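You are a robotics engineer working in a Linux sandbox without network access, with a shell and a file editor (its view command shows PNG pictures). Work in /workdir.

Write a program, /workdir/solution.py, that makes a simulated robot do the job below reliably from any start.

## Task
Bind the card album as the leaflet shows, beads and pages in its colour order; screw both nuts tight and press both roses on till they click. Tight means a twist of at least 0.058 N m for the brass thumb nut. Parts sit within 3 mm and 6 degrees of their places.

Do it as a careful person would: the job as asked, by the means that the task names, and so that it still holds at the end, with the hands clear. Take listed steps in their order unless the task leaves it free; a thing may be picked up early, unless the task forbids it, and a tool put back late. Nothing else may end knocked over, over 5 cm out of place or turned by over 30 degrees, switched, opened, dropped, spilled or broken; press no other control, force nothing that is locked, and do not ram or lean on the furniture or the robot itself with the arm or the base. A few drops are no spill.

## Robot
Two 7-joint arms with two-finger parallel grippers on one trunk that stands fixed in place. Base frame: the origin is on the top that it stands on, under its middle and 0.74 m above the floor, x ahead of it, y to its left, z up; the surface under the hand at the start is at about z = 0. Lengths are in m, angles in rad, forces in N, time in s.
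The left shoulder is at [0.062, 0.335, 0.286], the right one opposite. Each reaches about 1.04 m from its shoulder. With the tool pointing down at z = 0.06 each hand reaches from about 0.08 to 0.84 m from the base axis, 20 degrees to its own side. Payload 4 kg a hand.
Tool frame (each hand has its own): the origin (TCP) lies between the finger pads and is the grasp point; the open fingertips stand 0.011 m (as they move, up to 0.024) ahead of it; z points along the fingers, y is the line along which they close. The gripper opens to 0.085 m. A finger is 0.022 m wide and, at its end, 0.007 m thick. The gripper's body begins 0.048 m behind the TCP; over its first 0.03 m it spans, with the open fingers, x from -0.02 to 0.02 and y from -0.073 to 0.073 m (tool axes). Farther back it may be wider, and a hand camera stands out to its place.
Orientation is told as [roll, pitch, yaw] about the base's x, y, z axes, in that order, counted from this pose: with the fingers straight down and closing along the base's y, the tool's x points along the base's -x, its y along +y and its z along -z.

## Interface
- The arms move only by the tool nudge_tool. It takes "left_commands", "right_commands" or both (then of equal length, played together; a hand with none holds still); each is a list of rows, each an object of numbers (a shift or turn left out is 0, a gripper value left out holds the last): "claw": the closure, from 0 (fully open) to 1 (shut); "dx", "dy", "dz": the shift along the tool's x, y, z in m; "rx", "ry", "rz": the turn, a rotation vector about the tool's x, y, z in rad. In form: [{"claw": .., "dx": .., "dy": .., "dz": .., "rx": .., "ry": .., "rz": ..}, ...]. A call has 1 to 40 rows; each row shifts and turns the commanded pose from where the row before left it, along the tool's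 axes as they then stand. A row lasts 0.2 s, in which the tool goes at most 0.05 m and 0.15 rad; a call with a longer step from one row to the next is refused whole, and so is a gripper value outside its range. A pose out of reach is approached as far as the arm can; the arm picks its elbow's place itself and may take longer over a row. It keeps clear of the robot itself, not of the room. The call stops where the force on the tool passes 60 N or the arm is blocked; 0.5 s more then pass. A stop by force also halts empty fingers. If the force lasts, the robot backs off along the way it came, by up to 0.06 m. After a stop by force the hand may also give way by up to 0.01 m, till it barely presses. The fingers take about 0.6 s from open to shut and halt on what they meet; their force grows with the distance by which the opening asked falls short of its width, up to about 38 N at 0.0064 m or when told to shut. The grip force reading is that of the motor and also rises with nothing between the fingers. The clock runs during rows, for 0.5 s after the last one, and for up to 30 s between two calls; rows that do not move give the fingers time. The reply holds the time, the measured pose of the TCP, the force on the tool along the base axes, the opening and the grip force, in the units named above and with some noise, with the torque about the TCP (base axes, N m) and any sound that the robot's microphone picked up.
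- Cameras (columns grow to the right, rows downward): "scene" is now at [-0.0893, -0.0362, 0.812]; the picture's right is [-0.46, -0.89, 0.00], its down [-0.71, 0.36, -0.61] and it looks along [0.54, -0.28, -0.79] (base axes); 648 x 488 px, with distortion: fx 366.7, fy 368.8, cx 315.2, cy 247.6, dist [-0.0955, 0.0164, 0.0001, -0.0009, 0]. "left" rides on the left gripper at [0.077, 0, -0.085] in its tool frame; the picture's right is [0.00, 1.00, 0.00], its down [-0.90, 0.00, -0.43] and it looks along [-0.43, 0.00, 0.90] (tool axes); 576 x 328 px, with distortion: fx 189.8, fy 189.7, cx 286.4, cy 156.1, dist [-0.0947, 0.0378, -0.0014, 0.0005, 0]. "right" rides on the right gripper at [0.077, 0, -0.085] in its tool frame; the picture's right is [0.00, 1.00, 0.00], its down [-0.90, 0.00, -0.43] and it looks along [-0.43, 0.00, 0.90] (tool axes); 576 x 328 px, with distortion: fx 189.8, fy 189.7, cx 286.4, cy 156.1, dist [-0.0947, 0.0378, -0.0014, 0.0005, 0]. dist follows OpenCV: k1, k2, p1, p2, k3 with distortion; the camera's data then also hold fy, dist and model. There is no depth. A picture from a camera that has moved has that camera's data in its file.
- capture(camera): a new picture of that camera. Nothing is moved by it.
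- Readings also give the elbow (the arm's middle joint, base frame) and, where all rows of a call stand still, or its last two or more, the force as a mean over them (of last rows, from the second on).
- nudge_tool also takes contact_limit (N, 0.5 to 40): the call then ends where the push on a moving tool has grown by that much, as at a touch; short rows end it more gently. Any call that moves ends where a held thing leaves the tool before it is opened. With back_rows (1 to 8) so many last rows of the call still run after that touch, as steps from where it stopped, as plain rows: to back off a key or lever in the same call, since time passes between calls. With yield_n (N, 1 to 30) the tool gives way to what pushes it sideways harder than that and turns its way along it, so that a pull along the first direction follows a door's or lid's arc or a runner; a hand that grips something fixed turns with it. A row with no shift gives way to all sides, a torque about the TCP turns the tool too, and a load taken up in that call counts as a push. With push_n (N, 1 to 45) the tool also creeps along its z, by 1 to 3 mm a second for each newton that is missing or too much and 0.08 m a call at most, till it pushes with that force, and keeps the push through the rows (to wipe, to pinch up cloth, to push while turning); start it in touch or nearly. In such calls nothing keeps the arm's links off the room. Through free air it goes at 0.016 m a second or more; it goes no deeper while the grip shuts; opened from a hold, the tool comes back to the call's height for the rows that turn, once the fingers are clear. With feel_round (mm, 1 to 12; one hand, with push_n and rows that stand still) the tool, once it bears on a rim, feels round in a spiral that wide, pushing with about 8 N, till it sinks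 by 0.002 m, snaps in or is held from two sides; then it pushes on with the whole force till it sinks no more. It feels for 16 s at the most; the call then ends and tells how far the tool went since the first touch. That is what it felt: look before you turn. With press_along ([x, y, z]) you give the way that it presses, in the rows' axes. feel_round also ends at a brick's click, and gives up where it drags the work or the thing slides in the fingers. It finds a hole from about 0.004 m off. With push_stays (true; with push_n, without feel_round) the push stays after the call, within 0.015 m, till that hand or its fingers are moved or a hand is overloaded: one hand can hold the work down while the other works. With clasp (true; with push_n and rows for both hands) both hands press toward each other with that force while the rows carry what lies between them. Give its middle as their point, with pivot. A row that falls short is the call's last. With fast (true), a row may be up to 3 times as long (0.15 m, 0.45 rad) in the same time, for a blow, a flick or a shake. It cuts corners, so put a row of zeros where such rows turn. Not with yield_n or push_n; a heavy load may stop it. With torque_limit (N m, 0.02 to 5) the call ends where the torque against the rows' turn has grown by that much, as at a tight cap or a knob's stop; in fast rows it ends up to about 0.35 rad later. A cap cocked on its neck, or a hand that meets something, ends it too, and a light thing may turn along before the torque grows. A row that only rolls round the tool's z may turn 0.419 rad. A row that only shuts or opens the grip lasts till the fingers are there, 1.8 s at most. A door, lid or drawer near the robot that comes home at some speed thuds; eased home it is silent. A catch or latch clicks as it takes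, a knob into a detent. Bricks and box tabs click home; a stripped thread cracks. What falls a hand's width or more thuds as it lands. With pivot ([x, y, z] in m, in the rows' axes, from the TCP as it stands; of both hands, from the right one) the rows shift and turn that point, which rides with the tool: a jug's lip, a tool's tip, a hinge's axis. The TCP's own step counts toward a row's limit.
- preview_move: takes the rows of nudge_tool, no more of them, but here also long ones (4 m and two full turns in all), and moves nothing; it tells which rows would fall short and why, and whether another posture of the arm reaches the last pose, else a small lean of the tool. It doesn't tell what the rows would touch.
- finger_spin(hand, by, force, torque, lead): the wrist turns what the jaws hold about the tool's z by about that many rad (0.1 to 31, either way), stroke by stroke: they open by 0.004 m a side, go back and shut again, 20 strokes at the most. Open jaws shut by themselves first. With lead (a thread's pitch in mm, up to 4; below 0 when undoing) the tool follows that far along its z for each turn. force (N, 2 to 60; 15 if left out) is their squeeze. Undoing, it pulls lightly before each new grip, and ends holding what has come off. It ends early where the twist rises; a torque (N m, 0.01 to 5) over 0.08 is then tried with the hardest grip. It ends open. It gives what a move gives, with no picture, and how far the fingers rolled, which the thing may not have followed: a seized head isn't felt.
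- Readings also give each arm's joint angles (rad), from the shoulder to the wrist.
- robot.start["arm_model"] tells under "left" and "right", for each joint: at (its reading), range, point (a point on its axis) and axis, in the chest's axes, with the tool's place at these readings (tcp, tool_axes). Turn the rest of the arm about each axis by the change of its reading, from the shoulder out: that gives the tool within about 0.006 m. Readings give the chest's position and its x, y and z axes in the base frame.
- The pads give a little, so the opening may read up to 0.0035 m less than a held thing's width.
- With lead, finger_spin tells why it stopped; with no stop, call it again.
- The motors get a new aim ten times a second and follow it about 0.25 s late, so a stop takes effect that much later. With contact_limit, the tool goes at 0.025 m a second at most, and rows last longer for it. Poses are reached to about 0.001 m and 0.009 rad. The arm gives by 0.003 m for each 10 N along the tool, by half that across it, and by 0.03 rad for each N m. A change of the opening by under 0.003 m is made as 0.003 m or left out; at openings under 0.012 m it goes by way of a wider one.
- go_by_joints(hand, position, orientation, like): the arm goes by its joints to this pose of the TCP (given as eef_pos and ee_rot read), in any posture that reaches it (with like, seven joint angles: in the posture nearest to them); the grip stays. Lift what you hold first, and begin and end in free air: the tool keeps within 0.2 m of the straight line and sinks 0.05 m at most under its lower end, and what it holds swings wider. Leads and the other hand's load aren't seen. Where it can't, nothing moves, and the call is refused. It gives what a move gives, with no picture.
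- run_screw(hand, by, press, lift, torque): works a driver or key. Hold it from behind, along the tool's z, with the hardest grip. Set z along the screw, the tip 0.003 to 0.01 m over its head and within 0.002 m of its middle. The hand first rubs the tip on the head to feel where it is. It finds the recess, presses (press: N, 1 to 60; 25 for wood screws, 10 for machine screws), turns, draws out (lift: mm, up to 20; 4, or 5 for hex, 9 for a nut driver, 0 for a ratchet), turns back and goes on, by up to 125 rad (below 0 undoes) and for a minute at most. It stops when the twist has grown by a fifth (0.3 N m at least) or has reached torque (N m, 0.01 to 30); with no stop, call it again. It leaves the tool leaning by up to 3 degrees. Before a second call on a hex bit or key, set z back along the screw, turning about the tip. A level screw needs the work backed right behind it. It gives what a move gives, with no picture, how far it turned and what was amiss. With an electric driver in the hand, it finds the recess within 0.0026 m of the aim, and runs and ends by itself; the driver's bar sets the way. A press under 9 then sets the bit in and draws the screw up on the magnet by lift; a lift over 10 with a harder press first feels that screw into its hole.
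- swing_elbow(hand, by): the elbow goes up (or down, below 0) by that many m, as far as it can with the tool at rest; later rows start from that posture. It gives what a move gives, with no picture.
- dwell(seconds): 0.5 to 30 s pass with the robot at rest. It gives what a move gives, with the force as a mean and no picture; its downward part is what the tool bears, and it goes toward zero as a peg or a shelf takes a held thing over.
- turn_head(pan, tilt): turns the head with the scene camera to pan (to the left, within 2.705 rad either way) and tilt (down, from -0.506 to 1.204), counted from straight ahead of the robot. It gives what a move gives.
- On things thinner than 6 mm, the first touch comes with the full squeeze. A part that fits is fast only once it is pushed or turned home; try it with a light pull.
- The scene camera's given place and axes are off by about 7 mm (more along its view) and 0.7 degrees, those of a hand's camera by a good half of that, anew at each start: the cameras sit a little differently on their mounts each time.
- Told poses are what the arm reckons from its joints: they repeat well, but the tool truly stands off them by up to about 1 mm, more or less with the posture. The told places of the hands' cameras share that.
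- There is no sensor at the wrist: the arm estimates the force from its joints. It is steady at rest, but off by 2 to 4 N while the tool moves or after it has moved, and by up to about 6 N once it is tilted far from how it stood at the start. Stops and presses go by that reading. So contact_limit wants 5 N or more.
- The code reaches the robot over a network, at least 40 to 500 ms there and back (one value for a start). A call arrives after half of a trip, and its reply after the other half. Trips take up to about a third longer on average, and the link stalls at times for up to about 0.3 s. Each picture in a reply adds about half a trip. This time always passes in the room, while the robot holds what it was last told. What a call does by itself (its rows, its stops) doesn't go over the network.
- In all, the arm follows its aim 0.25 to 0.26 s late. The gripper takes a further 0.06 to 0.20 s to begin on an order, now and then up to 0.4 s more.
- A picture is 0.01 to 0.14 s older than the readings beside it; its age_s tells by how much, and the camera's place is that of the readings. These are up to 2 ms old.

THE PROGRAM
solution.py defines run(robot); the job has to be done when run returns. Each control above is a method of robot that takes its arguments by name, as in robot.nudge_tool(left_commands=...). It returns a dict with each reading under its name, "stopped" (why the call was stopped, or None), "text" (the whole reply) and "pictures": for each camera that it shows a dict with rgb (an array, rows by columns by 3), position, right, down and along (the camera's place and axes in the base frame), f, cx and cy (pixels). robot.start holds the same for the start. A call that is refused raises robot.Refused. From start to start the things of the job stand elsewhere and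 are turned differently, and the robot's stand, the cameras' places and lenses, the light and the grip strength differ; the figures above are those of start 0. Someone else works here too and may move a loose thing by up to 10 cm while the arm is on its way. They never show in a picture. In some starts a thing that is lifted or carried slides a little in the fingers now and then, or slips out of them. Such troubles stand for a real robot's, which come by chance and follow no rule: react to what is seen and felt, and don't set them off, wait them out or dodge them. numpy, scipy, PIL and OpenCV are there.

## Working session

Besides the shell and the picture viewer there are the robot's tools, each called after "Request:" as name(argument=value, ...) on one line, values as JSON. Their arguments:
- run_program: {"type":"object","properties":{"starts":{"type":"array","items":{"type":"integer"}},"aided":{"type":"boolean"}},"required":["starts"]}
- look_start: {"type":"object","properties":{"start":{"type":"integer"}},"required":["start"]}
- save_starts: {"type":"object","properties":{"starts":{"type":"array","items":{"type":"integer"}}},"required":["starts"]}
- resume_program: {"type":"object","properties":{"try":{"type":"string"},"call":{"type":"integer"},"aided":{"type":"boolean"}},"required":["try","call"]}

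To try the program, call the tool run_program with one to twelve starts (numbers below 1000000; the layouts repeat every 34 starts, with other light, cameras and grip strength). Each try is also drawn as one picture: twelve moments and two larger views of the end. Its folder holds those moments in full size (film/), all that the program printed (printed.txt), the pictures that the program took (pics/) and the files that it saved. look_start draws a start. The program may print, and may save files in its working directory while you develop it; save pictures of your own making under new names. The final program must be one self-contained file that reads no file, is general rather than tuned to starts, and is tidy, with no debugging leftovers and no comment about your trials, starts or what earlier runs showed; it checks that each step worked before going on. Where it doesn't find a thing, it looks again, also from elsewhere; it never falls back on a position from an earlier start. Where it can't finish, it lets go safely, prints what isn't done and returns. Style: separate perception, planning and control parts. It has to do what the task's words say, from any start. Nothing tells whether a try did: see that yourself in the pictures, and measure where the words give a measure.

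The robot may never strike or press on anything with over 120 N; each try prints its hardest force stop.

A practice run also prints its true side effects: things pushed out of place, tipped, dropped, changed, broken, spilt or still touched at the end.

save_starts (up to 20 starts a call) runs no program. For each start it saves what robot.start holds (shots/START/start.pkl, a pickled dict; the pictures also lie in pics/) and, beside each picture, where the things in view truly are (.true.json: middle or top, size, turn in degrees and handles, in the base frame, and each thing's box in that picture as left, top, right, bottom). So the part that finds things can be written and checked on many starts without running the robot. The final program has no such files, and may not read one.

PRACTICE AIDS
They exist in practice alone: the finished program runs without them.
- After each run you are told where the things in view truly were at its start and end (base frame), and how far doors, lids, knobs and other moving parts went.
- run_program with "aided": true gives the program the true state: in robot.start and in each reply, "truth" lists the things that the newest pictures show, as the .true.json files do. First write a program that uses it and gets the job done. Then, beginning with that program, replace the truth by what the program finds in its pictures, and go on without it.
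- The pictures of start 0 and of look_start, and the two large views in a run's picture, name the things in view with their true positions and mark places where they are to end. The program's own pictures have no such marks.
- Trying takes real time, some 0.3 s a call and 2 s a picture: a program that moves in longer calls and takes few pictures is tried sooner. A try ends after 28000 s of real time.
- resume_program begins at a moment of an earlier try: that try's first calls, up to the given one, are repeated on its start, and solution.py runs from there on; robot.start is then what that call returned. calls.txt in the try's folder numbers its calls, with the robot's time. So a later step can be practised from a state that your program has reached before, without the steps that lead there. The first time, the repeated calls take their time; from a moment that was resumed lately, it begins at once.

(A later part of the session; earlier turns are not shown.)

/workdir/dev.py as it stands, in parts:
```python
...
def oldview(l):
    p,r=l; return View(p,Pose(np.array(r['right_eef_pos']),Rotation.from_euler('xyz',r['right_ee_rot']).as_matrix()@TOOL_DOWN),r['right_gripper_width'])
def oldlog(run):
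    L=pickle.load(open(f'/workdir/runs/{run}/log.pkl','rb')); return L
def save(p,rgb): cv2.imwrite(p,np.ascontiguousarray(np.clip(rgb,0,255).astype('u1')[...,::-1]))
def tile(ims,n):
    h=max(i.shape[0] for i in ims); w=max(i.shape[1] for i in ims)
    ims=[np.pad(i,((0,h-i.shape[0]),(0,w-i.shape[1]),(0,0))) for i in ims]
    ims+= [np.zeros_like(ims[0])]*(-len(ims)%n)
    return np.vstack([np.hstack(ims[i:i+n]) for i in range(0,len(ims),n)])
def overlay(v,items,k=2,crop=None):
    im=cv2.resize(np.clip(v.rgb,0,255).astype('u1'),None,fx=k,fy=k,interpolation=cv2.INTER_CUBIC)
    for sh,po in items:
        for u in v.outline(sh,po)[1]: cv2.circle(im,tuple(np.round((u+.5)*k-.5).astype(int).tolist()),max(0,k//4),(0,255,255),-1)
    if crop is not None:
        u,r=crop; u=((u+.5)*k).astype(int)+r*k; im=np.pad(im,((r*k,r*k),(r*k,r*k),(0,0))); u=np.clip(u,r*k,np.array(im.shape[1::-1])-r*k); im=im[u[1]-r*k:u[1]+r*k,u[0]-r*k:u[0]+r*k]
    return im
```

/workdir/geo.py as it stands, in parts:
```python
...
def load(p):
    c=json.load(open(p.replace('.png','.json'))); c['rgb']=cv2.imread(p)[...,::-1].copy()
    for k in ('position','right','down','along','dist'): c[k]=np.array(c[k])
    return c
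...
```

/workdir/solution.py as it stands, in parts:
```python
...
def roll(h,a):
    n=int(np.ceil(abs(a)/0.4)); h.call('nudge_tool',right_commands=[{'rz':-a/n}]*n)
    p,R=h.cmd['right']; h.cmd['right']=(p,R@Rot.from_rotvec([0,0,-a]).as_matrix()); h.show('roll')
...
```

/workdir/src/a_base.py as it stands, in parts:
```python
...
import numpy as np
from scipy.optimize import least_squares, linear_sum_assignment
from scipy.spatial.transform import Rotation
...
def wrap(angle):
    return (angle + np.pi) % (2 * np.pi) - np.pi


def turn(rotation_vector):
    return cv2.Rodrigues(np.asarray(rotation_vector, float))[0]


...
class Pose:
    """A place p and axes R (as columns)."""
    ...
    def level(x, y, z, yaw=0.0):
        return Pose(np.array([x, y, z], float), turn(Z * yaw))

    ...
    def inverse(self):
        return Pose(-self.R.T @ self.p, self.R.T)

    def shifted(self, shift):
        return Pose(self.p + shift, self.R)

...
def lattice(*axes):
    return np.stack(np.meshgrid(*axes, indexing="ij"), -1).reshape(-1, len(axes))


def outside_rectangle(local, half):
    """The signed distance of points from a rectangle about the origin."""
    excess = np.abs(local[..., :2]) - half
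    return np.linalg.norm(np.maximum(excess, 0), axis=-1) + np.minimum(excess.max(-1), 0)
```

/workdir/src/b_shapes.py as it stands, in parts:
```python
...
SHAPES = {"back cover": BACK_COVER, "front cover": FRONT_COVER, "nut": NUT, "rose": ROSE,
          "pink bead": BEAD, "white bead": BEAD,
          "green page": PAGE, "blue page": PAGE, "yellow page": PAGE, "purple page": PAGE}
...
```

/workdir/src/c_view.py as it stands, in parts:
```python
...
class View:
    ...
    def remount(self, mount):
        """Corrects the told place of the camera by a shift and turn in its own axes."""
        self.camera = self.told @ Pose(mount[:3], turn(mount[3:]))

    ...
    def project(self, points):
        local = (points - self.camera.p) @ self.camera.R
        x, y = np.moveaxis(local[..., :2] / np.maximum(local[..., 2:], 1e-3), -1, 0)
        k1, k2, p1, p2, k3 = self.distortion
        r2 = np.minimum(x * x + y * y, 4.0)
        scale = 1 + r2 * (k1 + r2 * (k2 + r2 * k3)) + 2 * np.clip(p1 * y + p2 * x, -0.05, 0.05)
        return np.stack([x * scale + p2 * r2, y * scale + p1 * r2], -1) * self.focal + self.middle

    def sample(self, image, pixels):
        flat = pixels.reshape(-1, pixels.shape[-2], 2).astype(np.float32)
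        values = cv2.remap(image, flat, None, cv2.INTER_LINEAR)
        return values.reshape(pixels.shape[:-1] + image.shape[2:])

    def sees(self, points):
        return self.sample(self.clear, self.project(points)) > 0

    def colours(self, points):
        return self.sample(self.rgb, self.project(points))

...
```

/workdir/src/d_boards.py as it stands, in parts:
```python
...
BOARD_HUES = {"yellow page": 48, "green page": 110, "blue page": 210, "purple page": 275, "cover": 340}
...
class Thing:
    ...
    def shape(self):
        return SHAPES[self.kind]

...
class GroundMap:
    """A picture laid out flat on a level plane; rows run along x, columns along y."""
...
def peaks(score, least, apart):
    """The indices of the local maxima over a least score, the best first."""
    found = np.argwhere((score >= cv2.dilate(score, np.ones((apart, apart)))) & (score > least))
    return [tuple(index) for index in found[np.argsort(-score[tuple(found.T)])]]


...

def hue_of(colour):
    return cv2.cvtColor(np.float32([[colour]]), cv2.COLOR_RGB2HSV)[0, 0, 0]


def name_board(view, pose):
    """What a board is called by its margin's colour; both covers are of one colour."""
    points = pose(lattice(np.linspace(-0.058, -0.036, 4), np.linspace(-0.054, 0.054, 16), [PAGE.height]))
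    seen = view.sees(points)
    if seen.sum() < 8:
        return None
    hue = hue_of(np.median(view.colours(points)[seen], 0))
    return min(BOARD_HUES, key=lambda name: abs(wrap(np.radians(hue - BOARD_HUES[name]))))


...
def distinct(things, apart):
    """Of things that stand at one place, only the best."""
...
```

View /workdir/v/a.png

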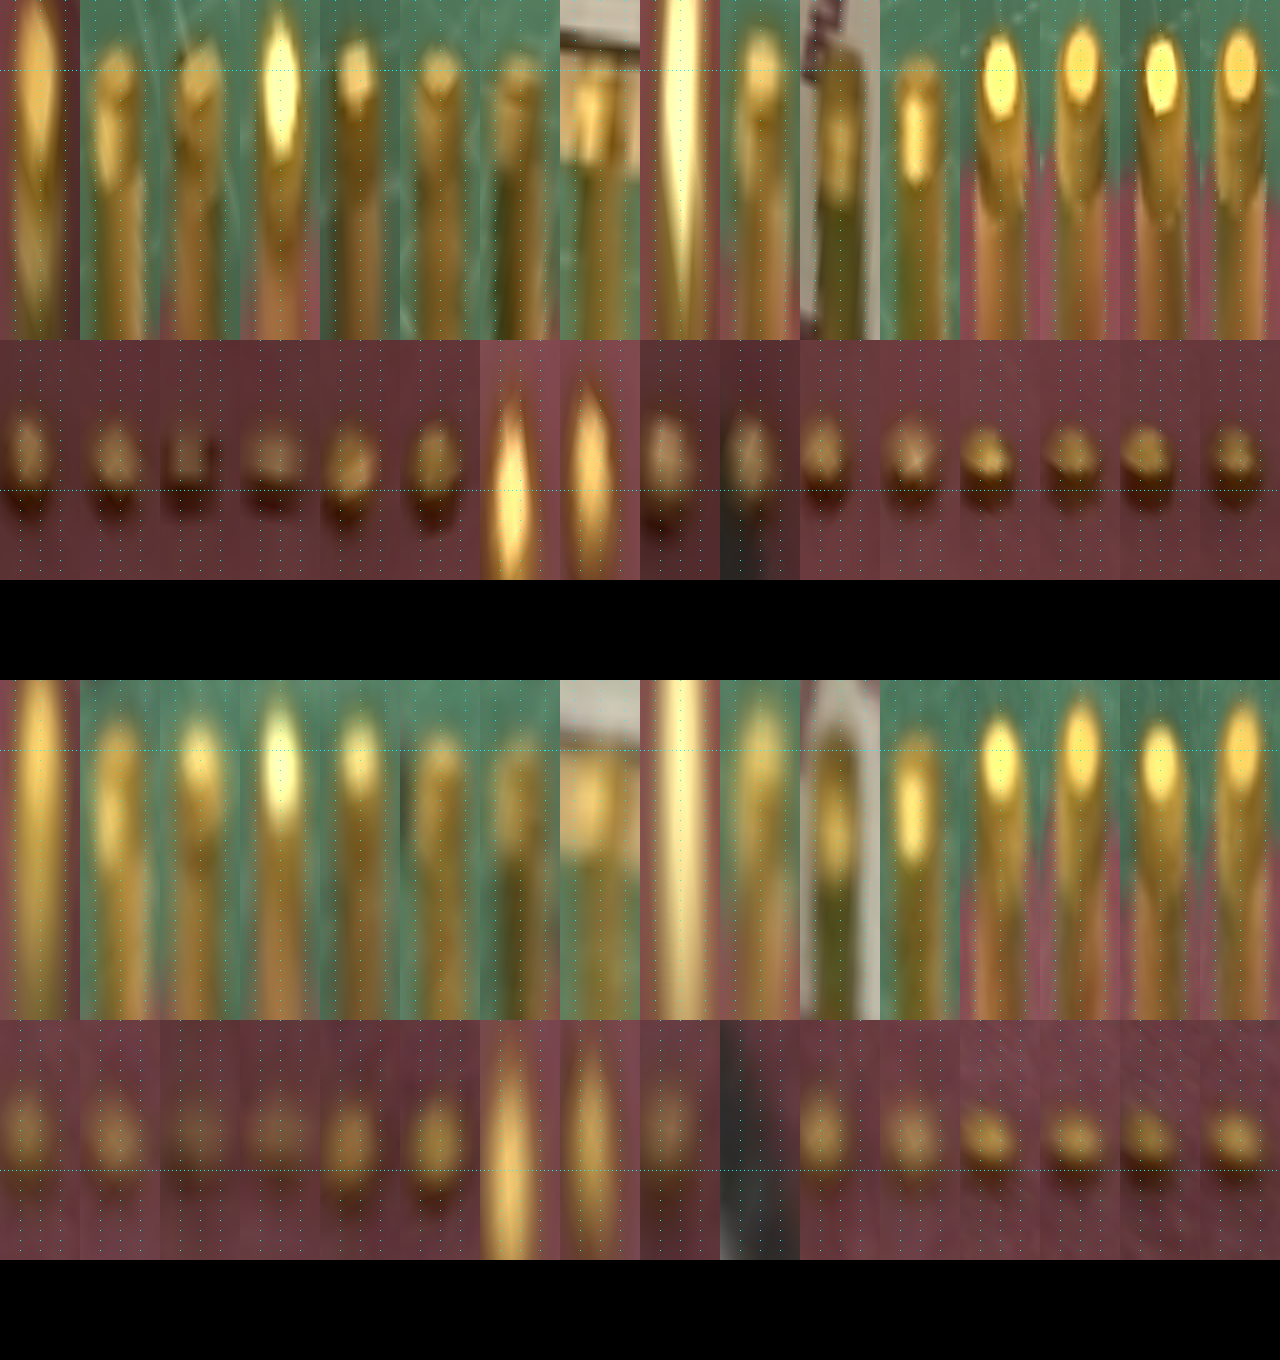

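```bash
cd /workdir; cat > t1.py <<'E'
from dev import *
cal=pickle.load(open('cal.pkl','rb'))
ims=[]
for run,(m,ss) in cal.items():
  L=oldlog(run); row=[]
  P=[Pose(p,R) for i,k,p,R in ss if k=='back cover'][0]
  V=[oldview(L[i]) for i in ((0,1,2) if '006' in run else (4,5,6))]
  for v in V:
    v.remount(m); g=GroundMap(v,.006,.003); c=g.rgb[g.seen]; mat=np.median(c[(c[:,1]>c[:,0]*1.1)&(c[:,1]>c[:,2])],0)
    pts=P(lattice(np.linspace(-.025,.05,9),np.linspace(-.05,.05,9),[.0045])); s=v.sees(pts)
    pap=np.median(v.colours(pts)[s],0) if s.sum()>9 else mat*0+1
    print(run,mat.round(),pap.round(),(mat/pap).round(2))
  if '006' in run:
    pts=lattice(np.arange(.02,-.42,-.001),np.arange(.15,.85,.001),[.012])[:,[1,0,2]].reshape(440,700,3)
    d=np.array([np.where(v.sees(pts),np.linalg.norm(pts-v.camera.p,axis=-1),9) for v in V]); C=np.array([v.colours(pts) for v in V])
    im=np.take_along_axis(C,d.argmin(0)[None,...,None],0)[0]; ims.append(im*np.array([62,105,78])/mat)
save('v/a.png',tile(ims,2))
E
python t1.py
```

```text
005_start12 [57. 83. 62.] [167. 155. 136.] [0.34 0.53 0.46]
005_start12 [57. 82. 62.] [183. 171. 147.] [0.31 0.48 0.42]
005_start12 [64. 94. 71.] [152. 138. 121.] [0.42 0.68 0.59]
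005_start1 [63. 93. 74.] [191. 185. 167.] [0.33 0.5  0.44]
005_start1 [57. 86. 68.] [188. 180. 161.] [0.31 0.48 0.42]
005_start1 [ 67. 101.  79.] [167. 161. 145.] [0.4  0.63 0.55]
006_start2 [67. 93. 71.] [203. 178. 152.] [0.33 0.53 0.47]
006_start2 [64. 90. 69.] [193. 174. 152.] [0.33 0.52 0.45]
006_start2 [64. 90. 69.] [255. 234. 205.] [0.25 0.38 0.34]
006_start7 [ 98. 137. 106.] [1. 1. 1.] [ 97.69 137.03 106.26]
006_start7 [ 86. 121.  94.] [203. 181. 159.] [0.42 0.67 0.59]
006_start7 [ 83. 115.  90.] [255. 254. 253.] [0.32 0.45 0.35]
006_start16 [ 68. 100.  80.] [1. 1. 1.] [ 67.84 100.11  80.32]
006_start16 [ 69. 102.  82.] [170. 162. 148.] [0.41 0.63 0.55]
006_start16 [52. 77. 62.] [217. 207. 187.] [0.24 0.37 0.33]
006_start31 [61. 86. 65.] [164. 146. 124.] [0.37 0.59 0.52]
006_start31 [70. 98. 74.] [213. 194. 170.] [0.33 0.5  0.44]
006_start31 [59. 85. 64.] [213. 202. 178.] [0.28 0.42 0.36]
006_start33 [64. 98. 81.] [1. 1. 1.] [64.08 98.22 80.73]
006_start33 [ 71. 107.  89.] [190. 184. 173.] [0.38 0.59 0.51]
006_start33 [58. 88. 73.] [224. 222. 211.] [0.26 0.4  0.34]
006_start25 [61. 88. 69.] [1. 1. 1.] [60.52 87.72 68.8 ]
006_start25 [ 69. 100.  79.] [175. 163. 146.] [0.39 0.61 0.54]
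006_start25 [55. 81. 64.] [225. 209. 187.] [0.25 0.39 0.34]
```

View /workdir/v/a.png

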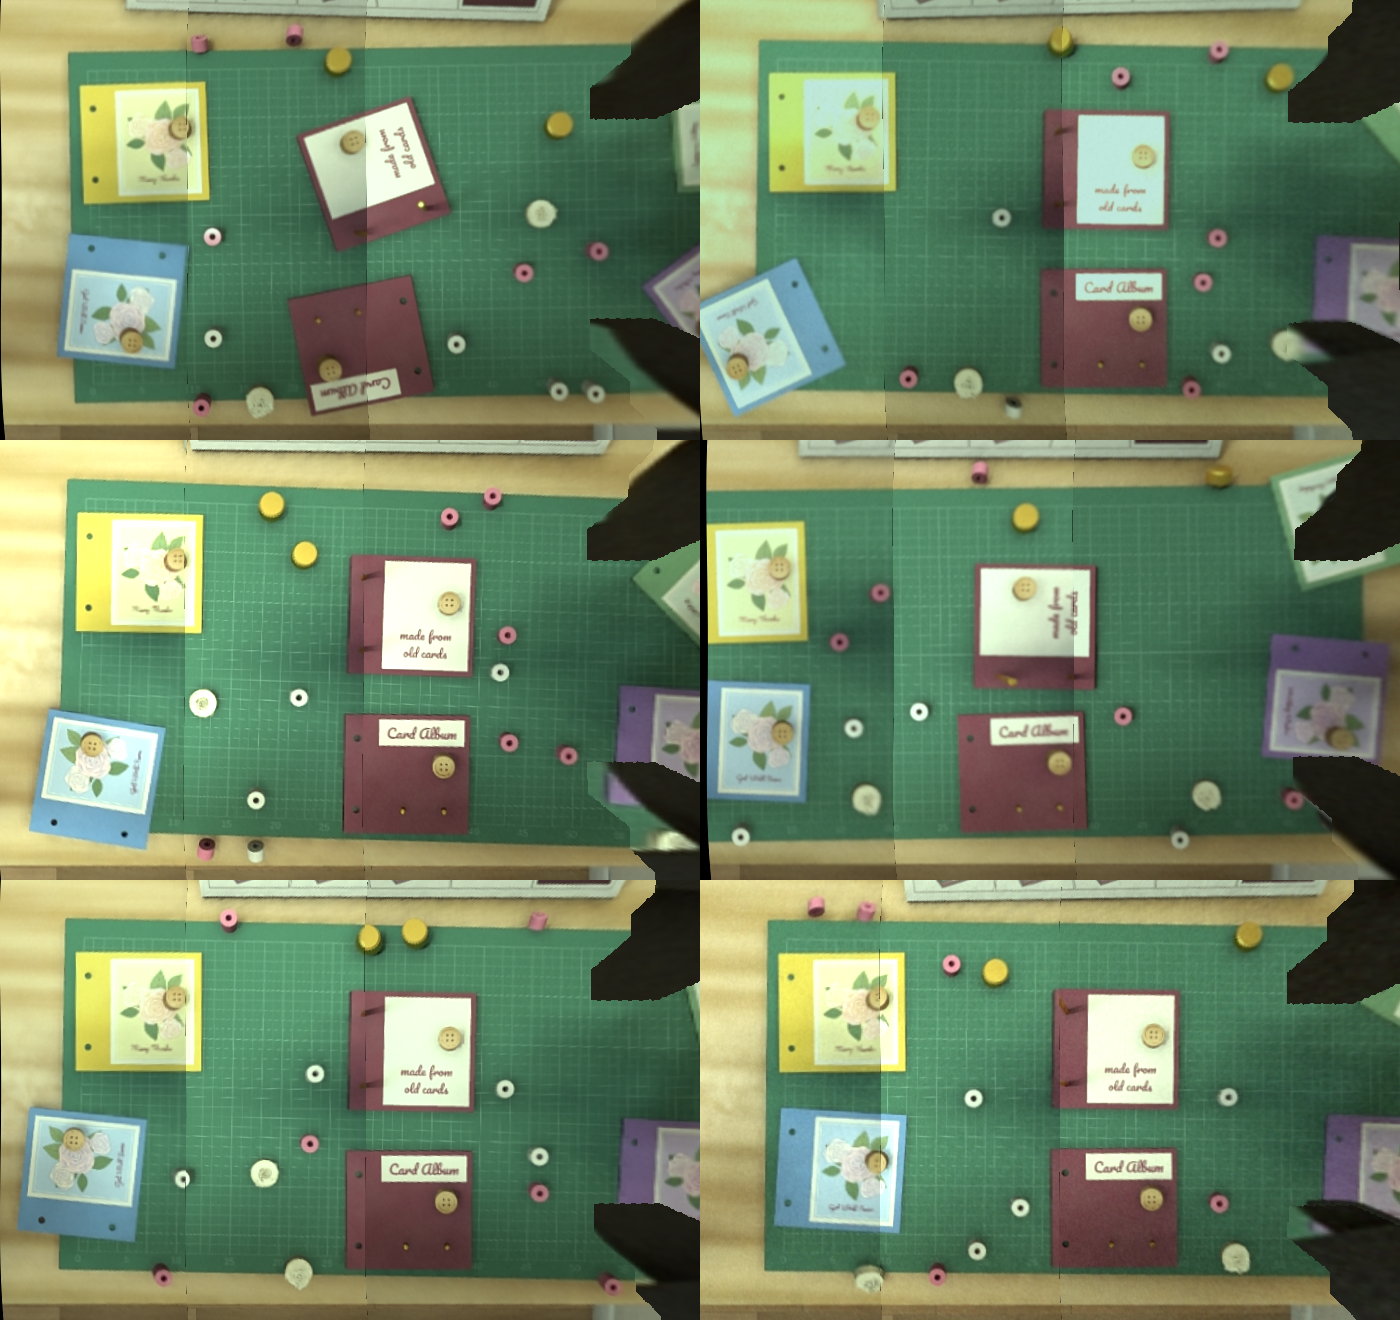

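```bash
cd /workdir; cat > t1.py <<'E'
from dev import *
cal=pickle.load(open('cal.pkl','rb'))
ims=[]
for run,(m,ss) in cal.items():
  if '006' not in run: continue
  L=oldlog(run); V=[oldview(L[i]) for i in range(8)]; P=[]
  for v in V: v.remount(m)
  for v in V[:4]:
    g=GroundMap(v,.006,.001); c=g.rgb; k=(c[...,1]>c[...,0]*1.2)&(c[...,1]>c[...,2])&g.seen
    for i,kk,p,R in ss: k&=outside_rectangle(Pose(p,R).inverse()(g.points),BOARD_HALF)>.005
    k=cv2.morphologyEx(k.astype('u1'),cv2.MORPH_OPEN,np.ones((7,7)))>0
    P.append(g.points[k][:,:2])
  print(run,cv2.minAreaRect((np.vstack(P)*1e3).astype('f4')))
  ims.append(cv2.resize(V[7].rgb[:200,60:470],None,fx=2,fy=2,interpolation=cv2.INTER_CUBIC))
save('v/a.png',tile(ims,2))
E
python t1.py
```

```text
006_start2 ((570.1404418945312, -201.9714813232422), (696.3525390625, 355.63470458984375), 0.9226790070533752)
006_start7 ((554.8097534179688, -198.70196533203125), (354.9935302734375, 695.3357543945312), 89.28985595703125)
006_start16 ((559.46875, -205.42535400390625), (357.44287109375, 695.354736328125), 88.19125366210938)
006_start31 ((485.46307373046875, -202.37832641601562), (664.3840942382812, 356.0689697265625), 0.6661999821662903)
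006_start33 ((560.8345947265625, -200.38534545898438), (357.70111083984375, 697.8079223632812), 88.94820404052734)
006_start25 ((564.50390625, -198.22592163085938), (356.55535888671875, 696.0101318359375), 89.44290924072266)
```

View /workdir/v/a.png

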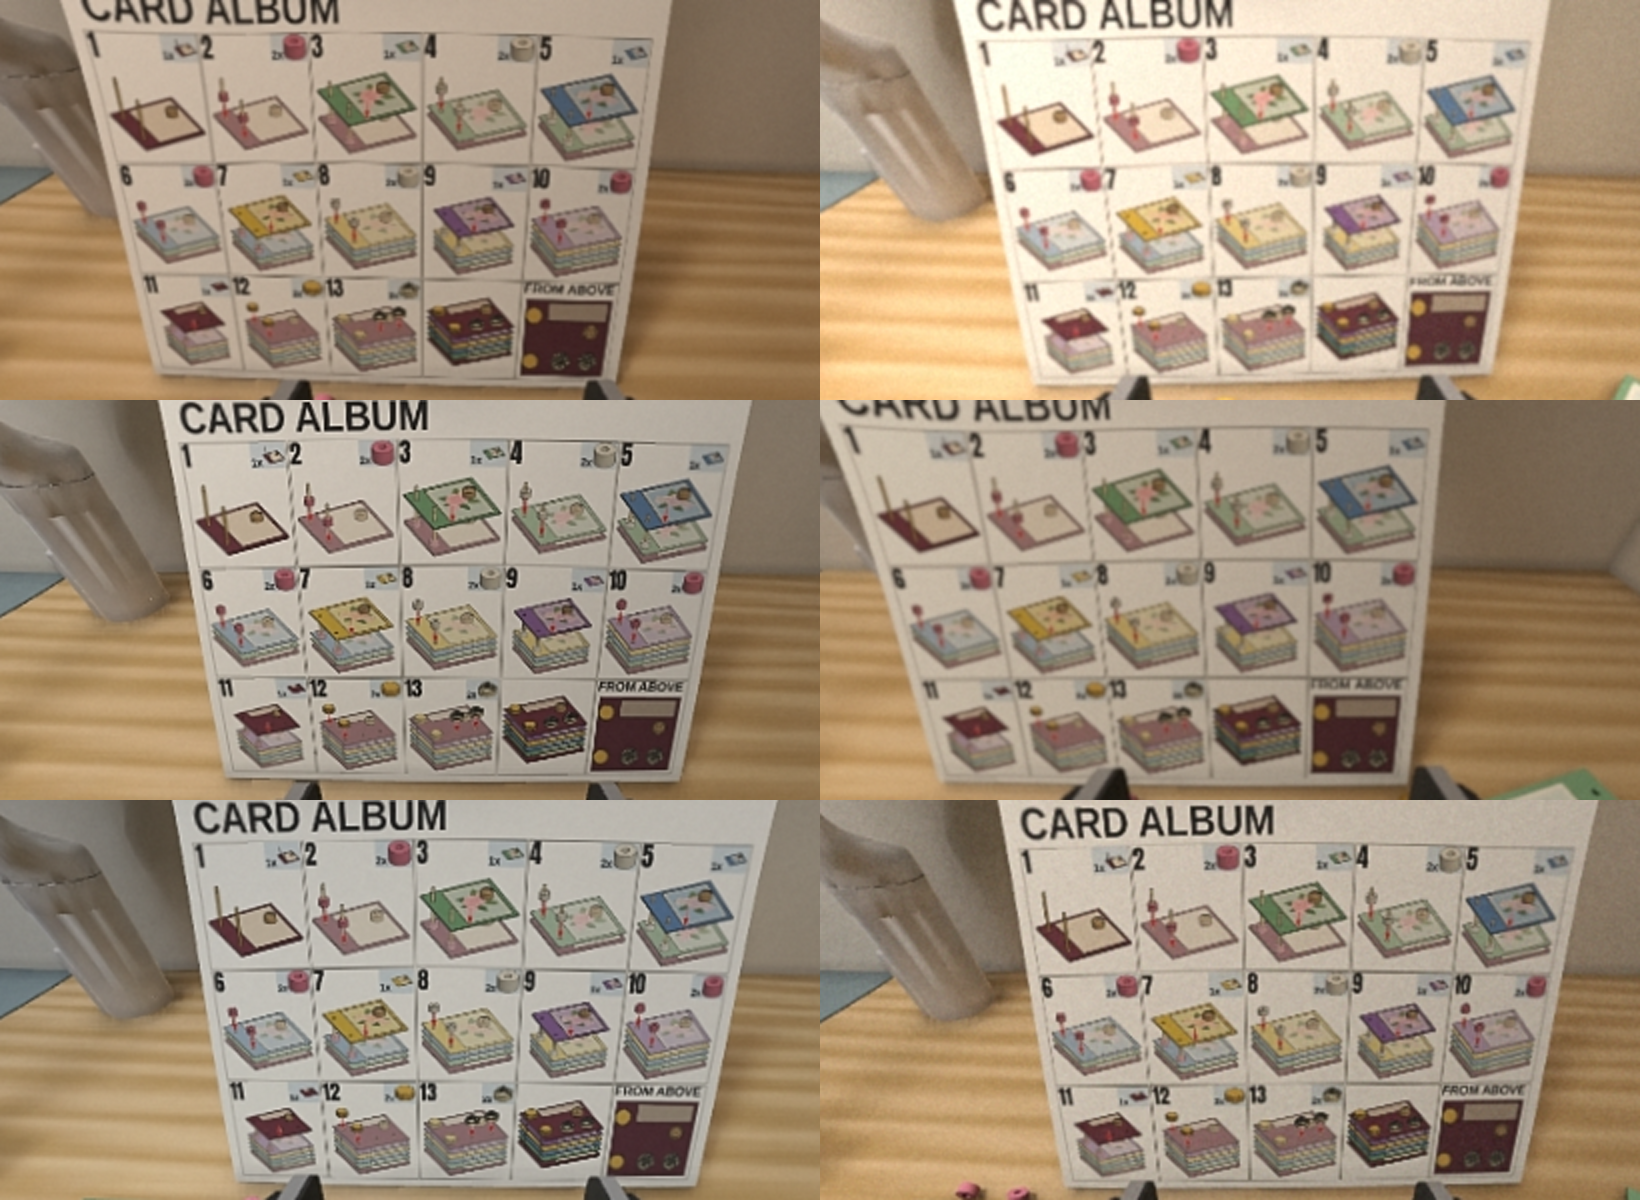

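```bash
cd /workdir; cat > t1.py <<'E'
from dev import *
cal=pickle.load(open('cal.pkl','rb'))
def sheet(x): return Pose.level(x[0],x[1],0,x[2])@Pose(np.zeros(3),turn(X*(np.pi/2-x[3])))
run='006_start16'; L=oldlog(run); v=oldview(L[7]); v.remount(cal[run][0])
uv=(np.array([[226,777],[680,781],[177,442],[730,444]])-[0,400]+.5)/2-.5+[60,0]
def f(x):
    w,g,h=x[4:]; return (v.project(sheet(x)(np.array([[-w,0,0],[w,0,0],[-g,h,0],[g,h,0]])))-uv).ravel()
r=least_squares(f,[.55,.02,0,.3,.21,.2,.25]); print(r.x,r.fun)
pts=sheet(r.x)(lattice(np.arange(.31,-.01,-.0005),np.arange(-.23,.23,.0005),[0])[:,[1,0,2]]).reshape(640,920,3)
ims=[v.colours(pts)]
for i in (1,4,5):
    u=oldview(L[i]); u.remount(cal[run][0]); ims.append(u.colours(pts))
save('v/a.png',tile(ims,2))
E
python t1.py
```

```text
[ 0.5489  0.0199 -0.0102  0.1783  0.2143  0.1486  0.2585] [ 0.0024 -0.0893  0.0007  0.0884  0.0013  0.292   0.0023 -0.2883]
```

View /workdir/v/a.png

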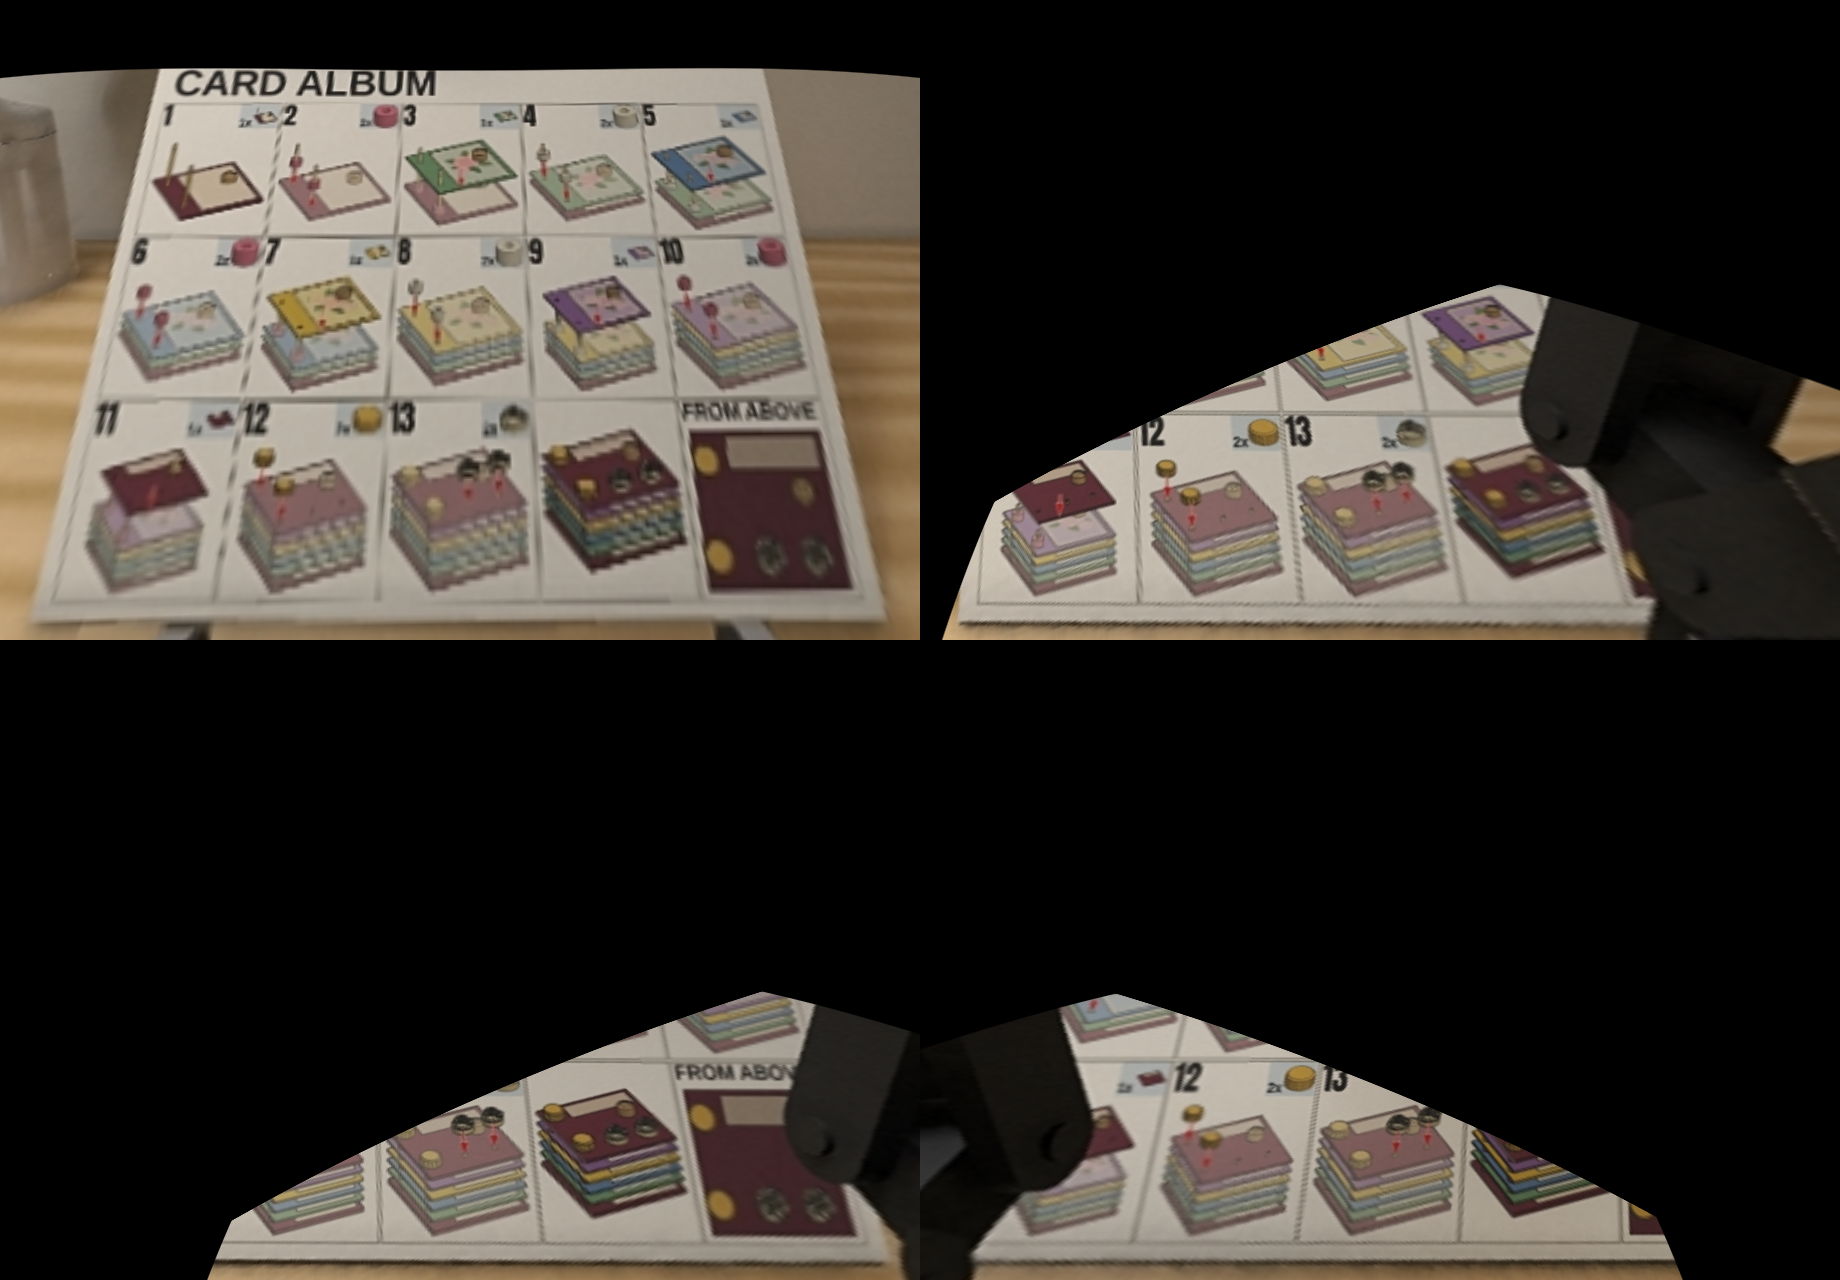

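```bash
cd /workdir; python - <<'E'
s=open('t1.py').read()
s=s.replace('[730,444]]','[730,444],[229,771],[676,775]]').replace('w,g,h=x[4:]','w,g,h,l=x[4:]').replace('[g,h,0]]','[g,h,0],[-g,l,0],[g,l,0]]').replace('.2,.25]','.2,.25,.01]').replace('np.arange(.31,-.01,-.0005)','np.arange(.43,-.01,-.0005)').replace('640,920','880,920').replace('(1,4,5)','(1,)')
open('t1.py','w').write(s)
E
python t1.py
```

```text
[ 0.5485  0.0199 -0.008   0.5432  0.2143  0.2097  0.2773  0.0063] [-0.3304  0.1116 -0.3222 -0.1127  0.3131  0.3557  0.3176 -0.3474 -0.0788  0.1381 -0.0895 -0.14  ]
```

View /workdir/v/a.png

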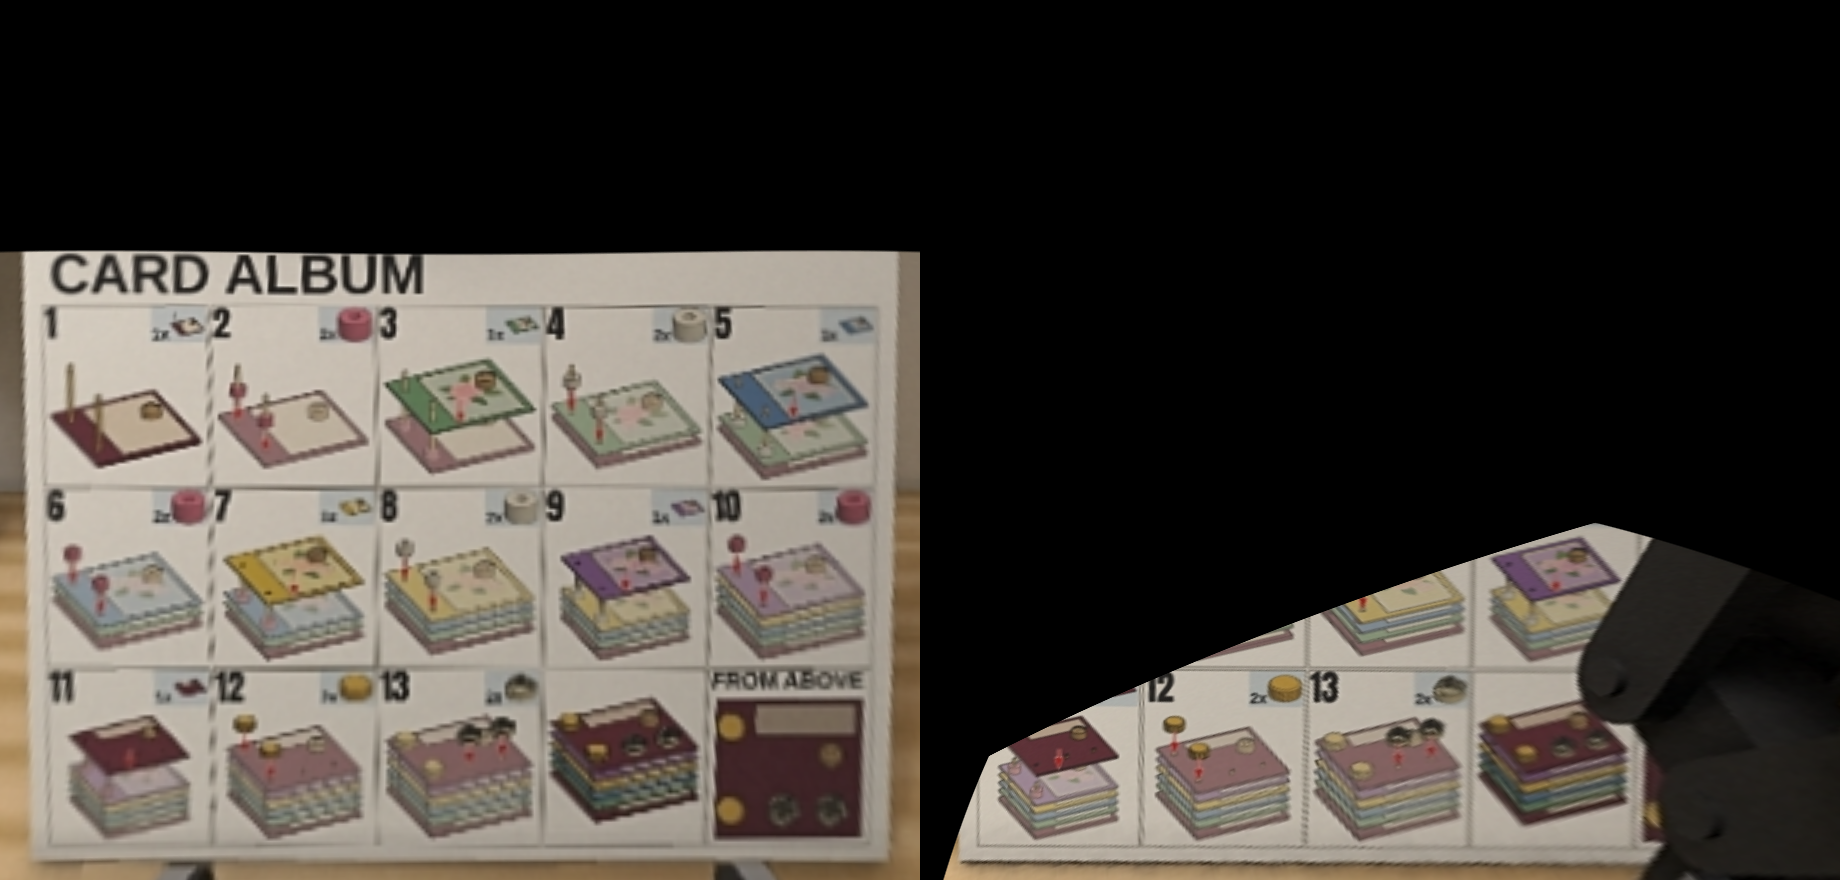

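```bash
cd /workdir; cat > src/e_parts.py <<'E'


# ======================================================================================
# Perception: mat, leaflet and small parts
# ======================================================================================

SHEET_LEAN, SHEET_HALF_WIDTH, SHEET_LENGTH = 0.52, 0.215, 0.33
PANEL_COLUMNS, PANEL_ROWS = np.linspace(-0.207, 0.207, 6), np.linspace(0.277, 0.007, 4)


def chroma(rgb):
    """Red and blue against green, which shadows hardly change."""
    logs = np.log(rgb + 6)
    return logs[..., ::2] - logs[..., 1:2]


def disc(radius):
    return cv2.getStructuringElement(cv2.MORPH_ELLIPSE, (2 * radius + 1,) * 2)


def off_boards(points, boards, margin):
    clear = np.ones(points.shape[:-1], bool)
    for board in boards:
        clear &= outside_rectangle(board.pose.inverse()(points), BOARD_HALF) > margin
    return clear


@dataclass(frozen=True)
class Mat:
    pose: Pose
    half: np.ndarray
    chroma: np.ndarray
    table_chroma: np.ndarray

    def outside(self, points):
        return outside_rectangle(self.pose.inverse()(points), self.half)

    def ground(self, points):
        return np.where(self.outside(points) < 0, MAT_TOP, 0.0)


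def find_mat(views, boards):
    grounds = [GroundMap(view, MAT_TOP, 0.001, steepest=0.9) for view in views]
    green, colours = [], []
    for ground in grounds:
        shade = chroma(ground.rgb)
        mask = (shade[..., 0] < -0.1) & (shade[..., 1] < 0) & ground.seen & off_boards(ground.points, boards, 0.004)
        mask = cv2.morphologyEx(mask.astype(np.uint8), cv2.MORPH_OPEN, np.ones((15, 15))) > 0
        green.append(ground.points[mask])
        colours.append(shade[mask])
    green = np.vstack(green)
    if len(green) < 20000:
        return None
    centre, size, degrees = cv2.minAreaRect(green[:, :2].astype(np.float32))
    quarters = int(np.round(degrees / 90))
    pose = Pose.level(*centre, 0.0, np.radians(degrees - 90 * quarters))
    half = np.roll(size, quarters) / 2
    beside = [ground.rgb[ground.seen & (np.abs(outside_rectangle(pose.inverse()(ground.points), half) - 0.012) < 0.006)]
              for ground in grounds]
    return Mat(pose, half, np.median(np.vstack(colours), 0), np.median(chroma(np.vstack(beside)), 0))


def on_sheet(across, up):
    """Points of the leaflet's sheet, in a level frame at the middle of its lower edge."""
    return lattice(across, up) @ [[1, 0, 0], [0, np.sin(SHEET_LEAN), np.cos(SHEET_LEAN)]]


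def find_leaflet(view, mat):
    """The pose at which the lines between the leaflet's panels fall on dark lines of the picture."""
    grey = view.rgb.mean(2)
    darkness = 1 - grey / (cv2.morphologyEx(grey, cv2.MORPH_CLOSE, np.ones((5, 5))) + 1)
    lines = np.minimum(darkness / 0.08, 1) * view.clear
    grid = np.vstack([on_sheet(PANEL_COLUMNS, np.linspace(0.015, 0.27, 18)),
                      on_sheet(np.linspace(-0.2, 0.2, 28), PANEL_ROWS)])
    beside = np.vstack([on_sheet(PANEL_COLUMNS[[0, -1]] + [-0.004, 0.004], np.linspace(0.015, 0.27, 18)),
                        on_sheet(np.linspace(-0.2, 0.2, 28), PANEL_ROWS[1:] + 0.005)])
    best, score = mat.pose.shifted(Y * (mat.half[1] + 0.04)), 0.0
    for along, across, spin, step in ((0.2, 0.05, 0.12, 0.003), (0.004, 0.004, 0.02, 0.001)):
        shifts = lattice(np.arange(-along, along, step), np.arange(-across, across, step), [0.0])
        centre, score = best, -1.0
        for yaw in np.arange(-spin, spin, 5 * step):
            pose = centre @ Pose.level(0, 0, 0, yaw)
            on, off = (view.sample(lines, view.project(pose(points) + shifts[:, None])).mean(1)
                       for points in (grid, beside))
            if (on - off).max() > score:
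                best, score = pose.shifted(shifts[(on - off).argmax()]), (on - off).max()
    return best, score


def read_leaflet(view, leaflet):
    """The beads and pages of panels 2 to 10, from the lowest up, or None if they are unclear."""

    def patch(number, across, down):
        row, column = divmod(number - 1, 5)
        return view.colours(leaflet(on_sheet(PANEL_COLUMNS[column] + np.linspace(*across, 30),
                                             PANEL_ROWS[row] - np.linspace(*down, 30))))

    order = []
    for number in range(2, 11):
        paper = np.median(patch(number, (0.025, 0.045), (0.005, 0.018)), 0)
        if number % 2 == 0:
            redness = np.median(chroma(200 * patch(number, (0.065, 0.076), (0.005, 0.015)) / paper)[:, 0])
            order.append("pink bead" if redness > 0.35 else "white bead" if abs(redness) < 0.2 else None)
        else:
            colours = 200 * patch(number, (0.008, 0.03), (0.028, 0.052)) / paper
            vivid = np.argsort(-np.linalg.norm(chroma(colours) - chroma(colours).mean(1, keepdims=True) * 0.4, axis=1))
            order.append(board_of_colour(np.median(colours[vivid[:len(vivid) // 4]], 0)))
    pages = sorted(kind for kind, shape in SHAPES.items() if shape is PAGE)
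    return order if None not in order and sorted(order[1::2]) == pages else None


def name_part(colours, radius, area):
    """What a patch of these colours and this size is."""
    red, blue = chroma(colours).T
    if np.mean(blue < -0.65) > 0.4:
        return "nut"
    if np.mean((red > 0.3) & (blue > -0.1)) > 0.2:
        return "pink bead"
    return "rose" if radius > 0.0108 or area > 0.00045 else "white bead"


def searchable(points, view, mat, leaflet, boards):
    """Which points of a level plane show bare mat or table, unless a small part lies there."""
    local = leaflet.inverse()(points)
    eye = view.camera.p
    clear = off_boards(points, [], 0) & (mat.pose.inverse()(points)[..., 1] > -mat.half[1] - 0.035)
    clear &= (local[..., 1] < -0.004) | (np.abs(local[..., 0]) > SHEET_HALF_WIDTH + 0.04) & (local[..., 1] < 0.03)
    for board in boards:
        for height in np.linspace(MAT_TOP, board.pose.p[2] + board.shape.height, 3):
            clear &= off_boards(eye + (points - eye) * (height - eye[2]) / (points[..., 2:] - eye[2]), [board], 0.002)
    return clear & (points[..., 0] > 0.13)


def find_parts(view, mat, leaflet, boards, cell=0.001):
    """The beads, nuts and roses in a picture, each taken to lie flat."""
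    ground = GroundMap(view, 0.012, cell, steepest=0.95)
    shade = chroma(ground.rgb)
    strange = np.minimum(*(np.linalg.norm(shade - known, axis=2) for known in (mat.chroma, mat.table_chroma)))
    open_ground = searchable(ground.points, view, mat, leaflet, boards)
    mask = (strange > 0.16) & ground.seen & open_ground & (ground.rgb.max(2) > 25)
    solid = cv2.morphologyEx(binary_fill_holes(mask).astype(np.uint8), cv2.MORPH_OPEN, disc(3))
    depth = cv2.GaussianBlur(cv2.distanceTransform(solid, cv2.DIST_L2, 5), (0, 0), 1) * cell
    from_unseen = cv2.distanceTransform(np.pad(ground.seen, 1).astype(np.uint8), cv2.DIST_L2, 5)[1:-1, 1:-1] * cell
    _, patches = cv2.connectedComponents(solid)
    parts = []
    for index in peaks(depth, 0.0035, 15):
        near = np.linalg.norm(ground.points - ground.points[index], axis=2) < depth[index] + 0.006
        patch = near & (patches == patches[index])
        radius, area = depth[index] + cell, patch.sum() * cell**2
        if 0.00012 < area and radius < 0.018 and from_unseen[index] > radius + 0.002:
            kind = name_part(ground.rgb[patch & mask], radius, area)
            centre = ground.points[patch].mean(0)
            parts.append(Thing(kind, Pose.level(*centre[:2], mat.ground(centre)), radius))
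            parts[-1].dbg = (radius, area, np.median(shade[patch & mask], 0))
    return distinct(parts, 0.014)
E
python - <<'E'
s=open('/workdir/src/d_boards.py').read()
s=s.replace('''def hue_of(colour):
    return cv2.cvtColor(np.float32([[colour]]), cv2.COLOR_RGB2HSV)[0, 0, 0]
''','''def board_of_colour(colour):
    hue = cv2.cvtColor(np.float32([[colour]]), cv2.COLOR_RGB2HSV)[0, 0, 0]
    return min(BOARD_HUES, key=lambda name: abs(wrap(np.radians(hue - BOARD_HUES[name]))))
''').replace('''    if seen.sum() < 8:
        return None
    hue = hue_of(np.median(view.colours(points)[seen], 0))
    return min(BOARD_HUES, key=lambda name: abs(wrap(np.radians(hue - BOARD_HUES[name]))))
''','''    return board_of_colour(np.median(view.colours(points)[seen], 0)) if seen.sum() >= 8 else None
''')
open('/workdir/src/d_boards.py','w').write(s)
s=open('/workdir/src/a_base.py').read()
s=s.replace('from scipy.optimize import least_squares, linear_sum_assignment','from scipy.ndimage import binary_fill_holes')
open('/workdir/src/a_base.py','w').write(s)
E
cat > t1.py <<'E'
from dev import *
cal=pickle.load(open('cal.pkl','rb'))
ims=[]
for run,(m,ss) in cal.items():
  if '006' not in run: continue
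  L=oldlog(run); V=[oldview(L[i]) for i in range(len(L)) if i!=8]
  for v in V: v.remount(m)
  B=distinct([Thing(k,Pose(p,R)) for i,k,p,R in ss],.02)
  t=time.time(); mat=find_mat(V[:7],B); t1=time.time(); lf,sc=find_leaflet(V[7],mat); t2=time.time()
  print(run,mat.half,mat.chroma,mat.table_chroma,lf.p,round(lf.yaw,3),round(float(sc),2),[o[0] for o in read_leaflet(V[7],lf)],round(t1-t,1),round(t2-t1,1))
  t=time.time(); n=0
  for v in V[:7]+V[8:]:
    for p in find_parts(v,mat,lf,B):
        im=overlay(v,[],2,(v.project(p.middle),18)).copy(); cv2.putText(im,p.kind[0]+'%d %d'%(p.dbg[0]*1e3+.5,p.dbg[1]*1e5),(0,9),0,.35,(255,255,255)); ims.append((p.kind,im))
  print((time.time()-t)/len(V))
ims.sort(key=lambda a:a[0]); print(len(ims))
save('v/a.png',tile([i for k,i in ims],24))
E
python t1.py
```

```text
006_start2 [0.3487 0.1787] [-0.3167 -0.2552] [ 0.2464 -0.3633] [0.4851 0.0153 0.    ] -0.039 0.47 ['p', 'g', 'w', 'b', 'p', 'y', 'w', 'p', 'p'] 2.7 3.7
1.0448615550994873
006_start7 [0.3481 0.1784] [-0.3232 -0.2433] [ 0.2153 -0.3414] [0.5408 0.0176 0.    ] 0.022 0.38 ['p', 'g', 'w', 'b', 'p', 'y', 'w', 'p', 'p'] 2.1 3.1
0.958751466539171
006_start16 [0.3478 0.1791] [-0.3694 -0.2125] [ 0.1854 -0.3158] [0.5483 0.0198 0.    ] -0.011 0.42 ['p', 'g', 'w', 'b', 'p', 'y', 'w', 'p', 'p'] 1.7 2.6
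1.2952882051467896
006_start31 [0.3319 0.1793] [-0.3307 -0.255 ] [ 0.2273 -0.3712] [0.4565 0.0108 0.    ] -0.017 0.45 ['p', 'g', 'w', 'b', 'p', 'y', 'w', 'p', 'p'] 2.1 3.2
1.0563805103302002
006_start33 [0.3492 0.1795] [-0.3992 -0.188 ] [ 0.1572 -0.2843] [0.5598 0.0122 0.    ] 0.001 0.46 ['p', 'g', 'w', 'b', 'p', 'y', 'w', 'p', 'p'] 2.2 3.4
1.208495169878006
006_start25 [0.3484 0.179 ] [-0.3517 -0.2311] [ 0.2082 -0.3401] [0.5645 0.0117 0.    ] 0.01 0.41 ['p', 'g', 'w', 'b', 'p', 'y', 'w', 'p', 'p'] 1.9 2.6
0.8733860731124878
375
```

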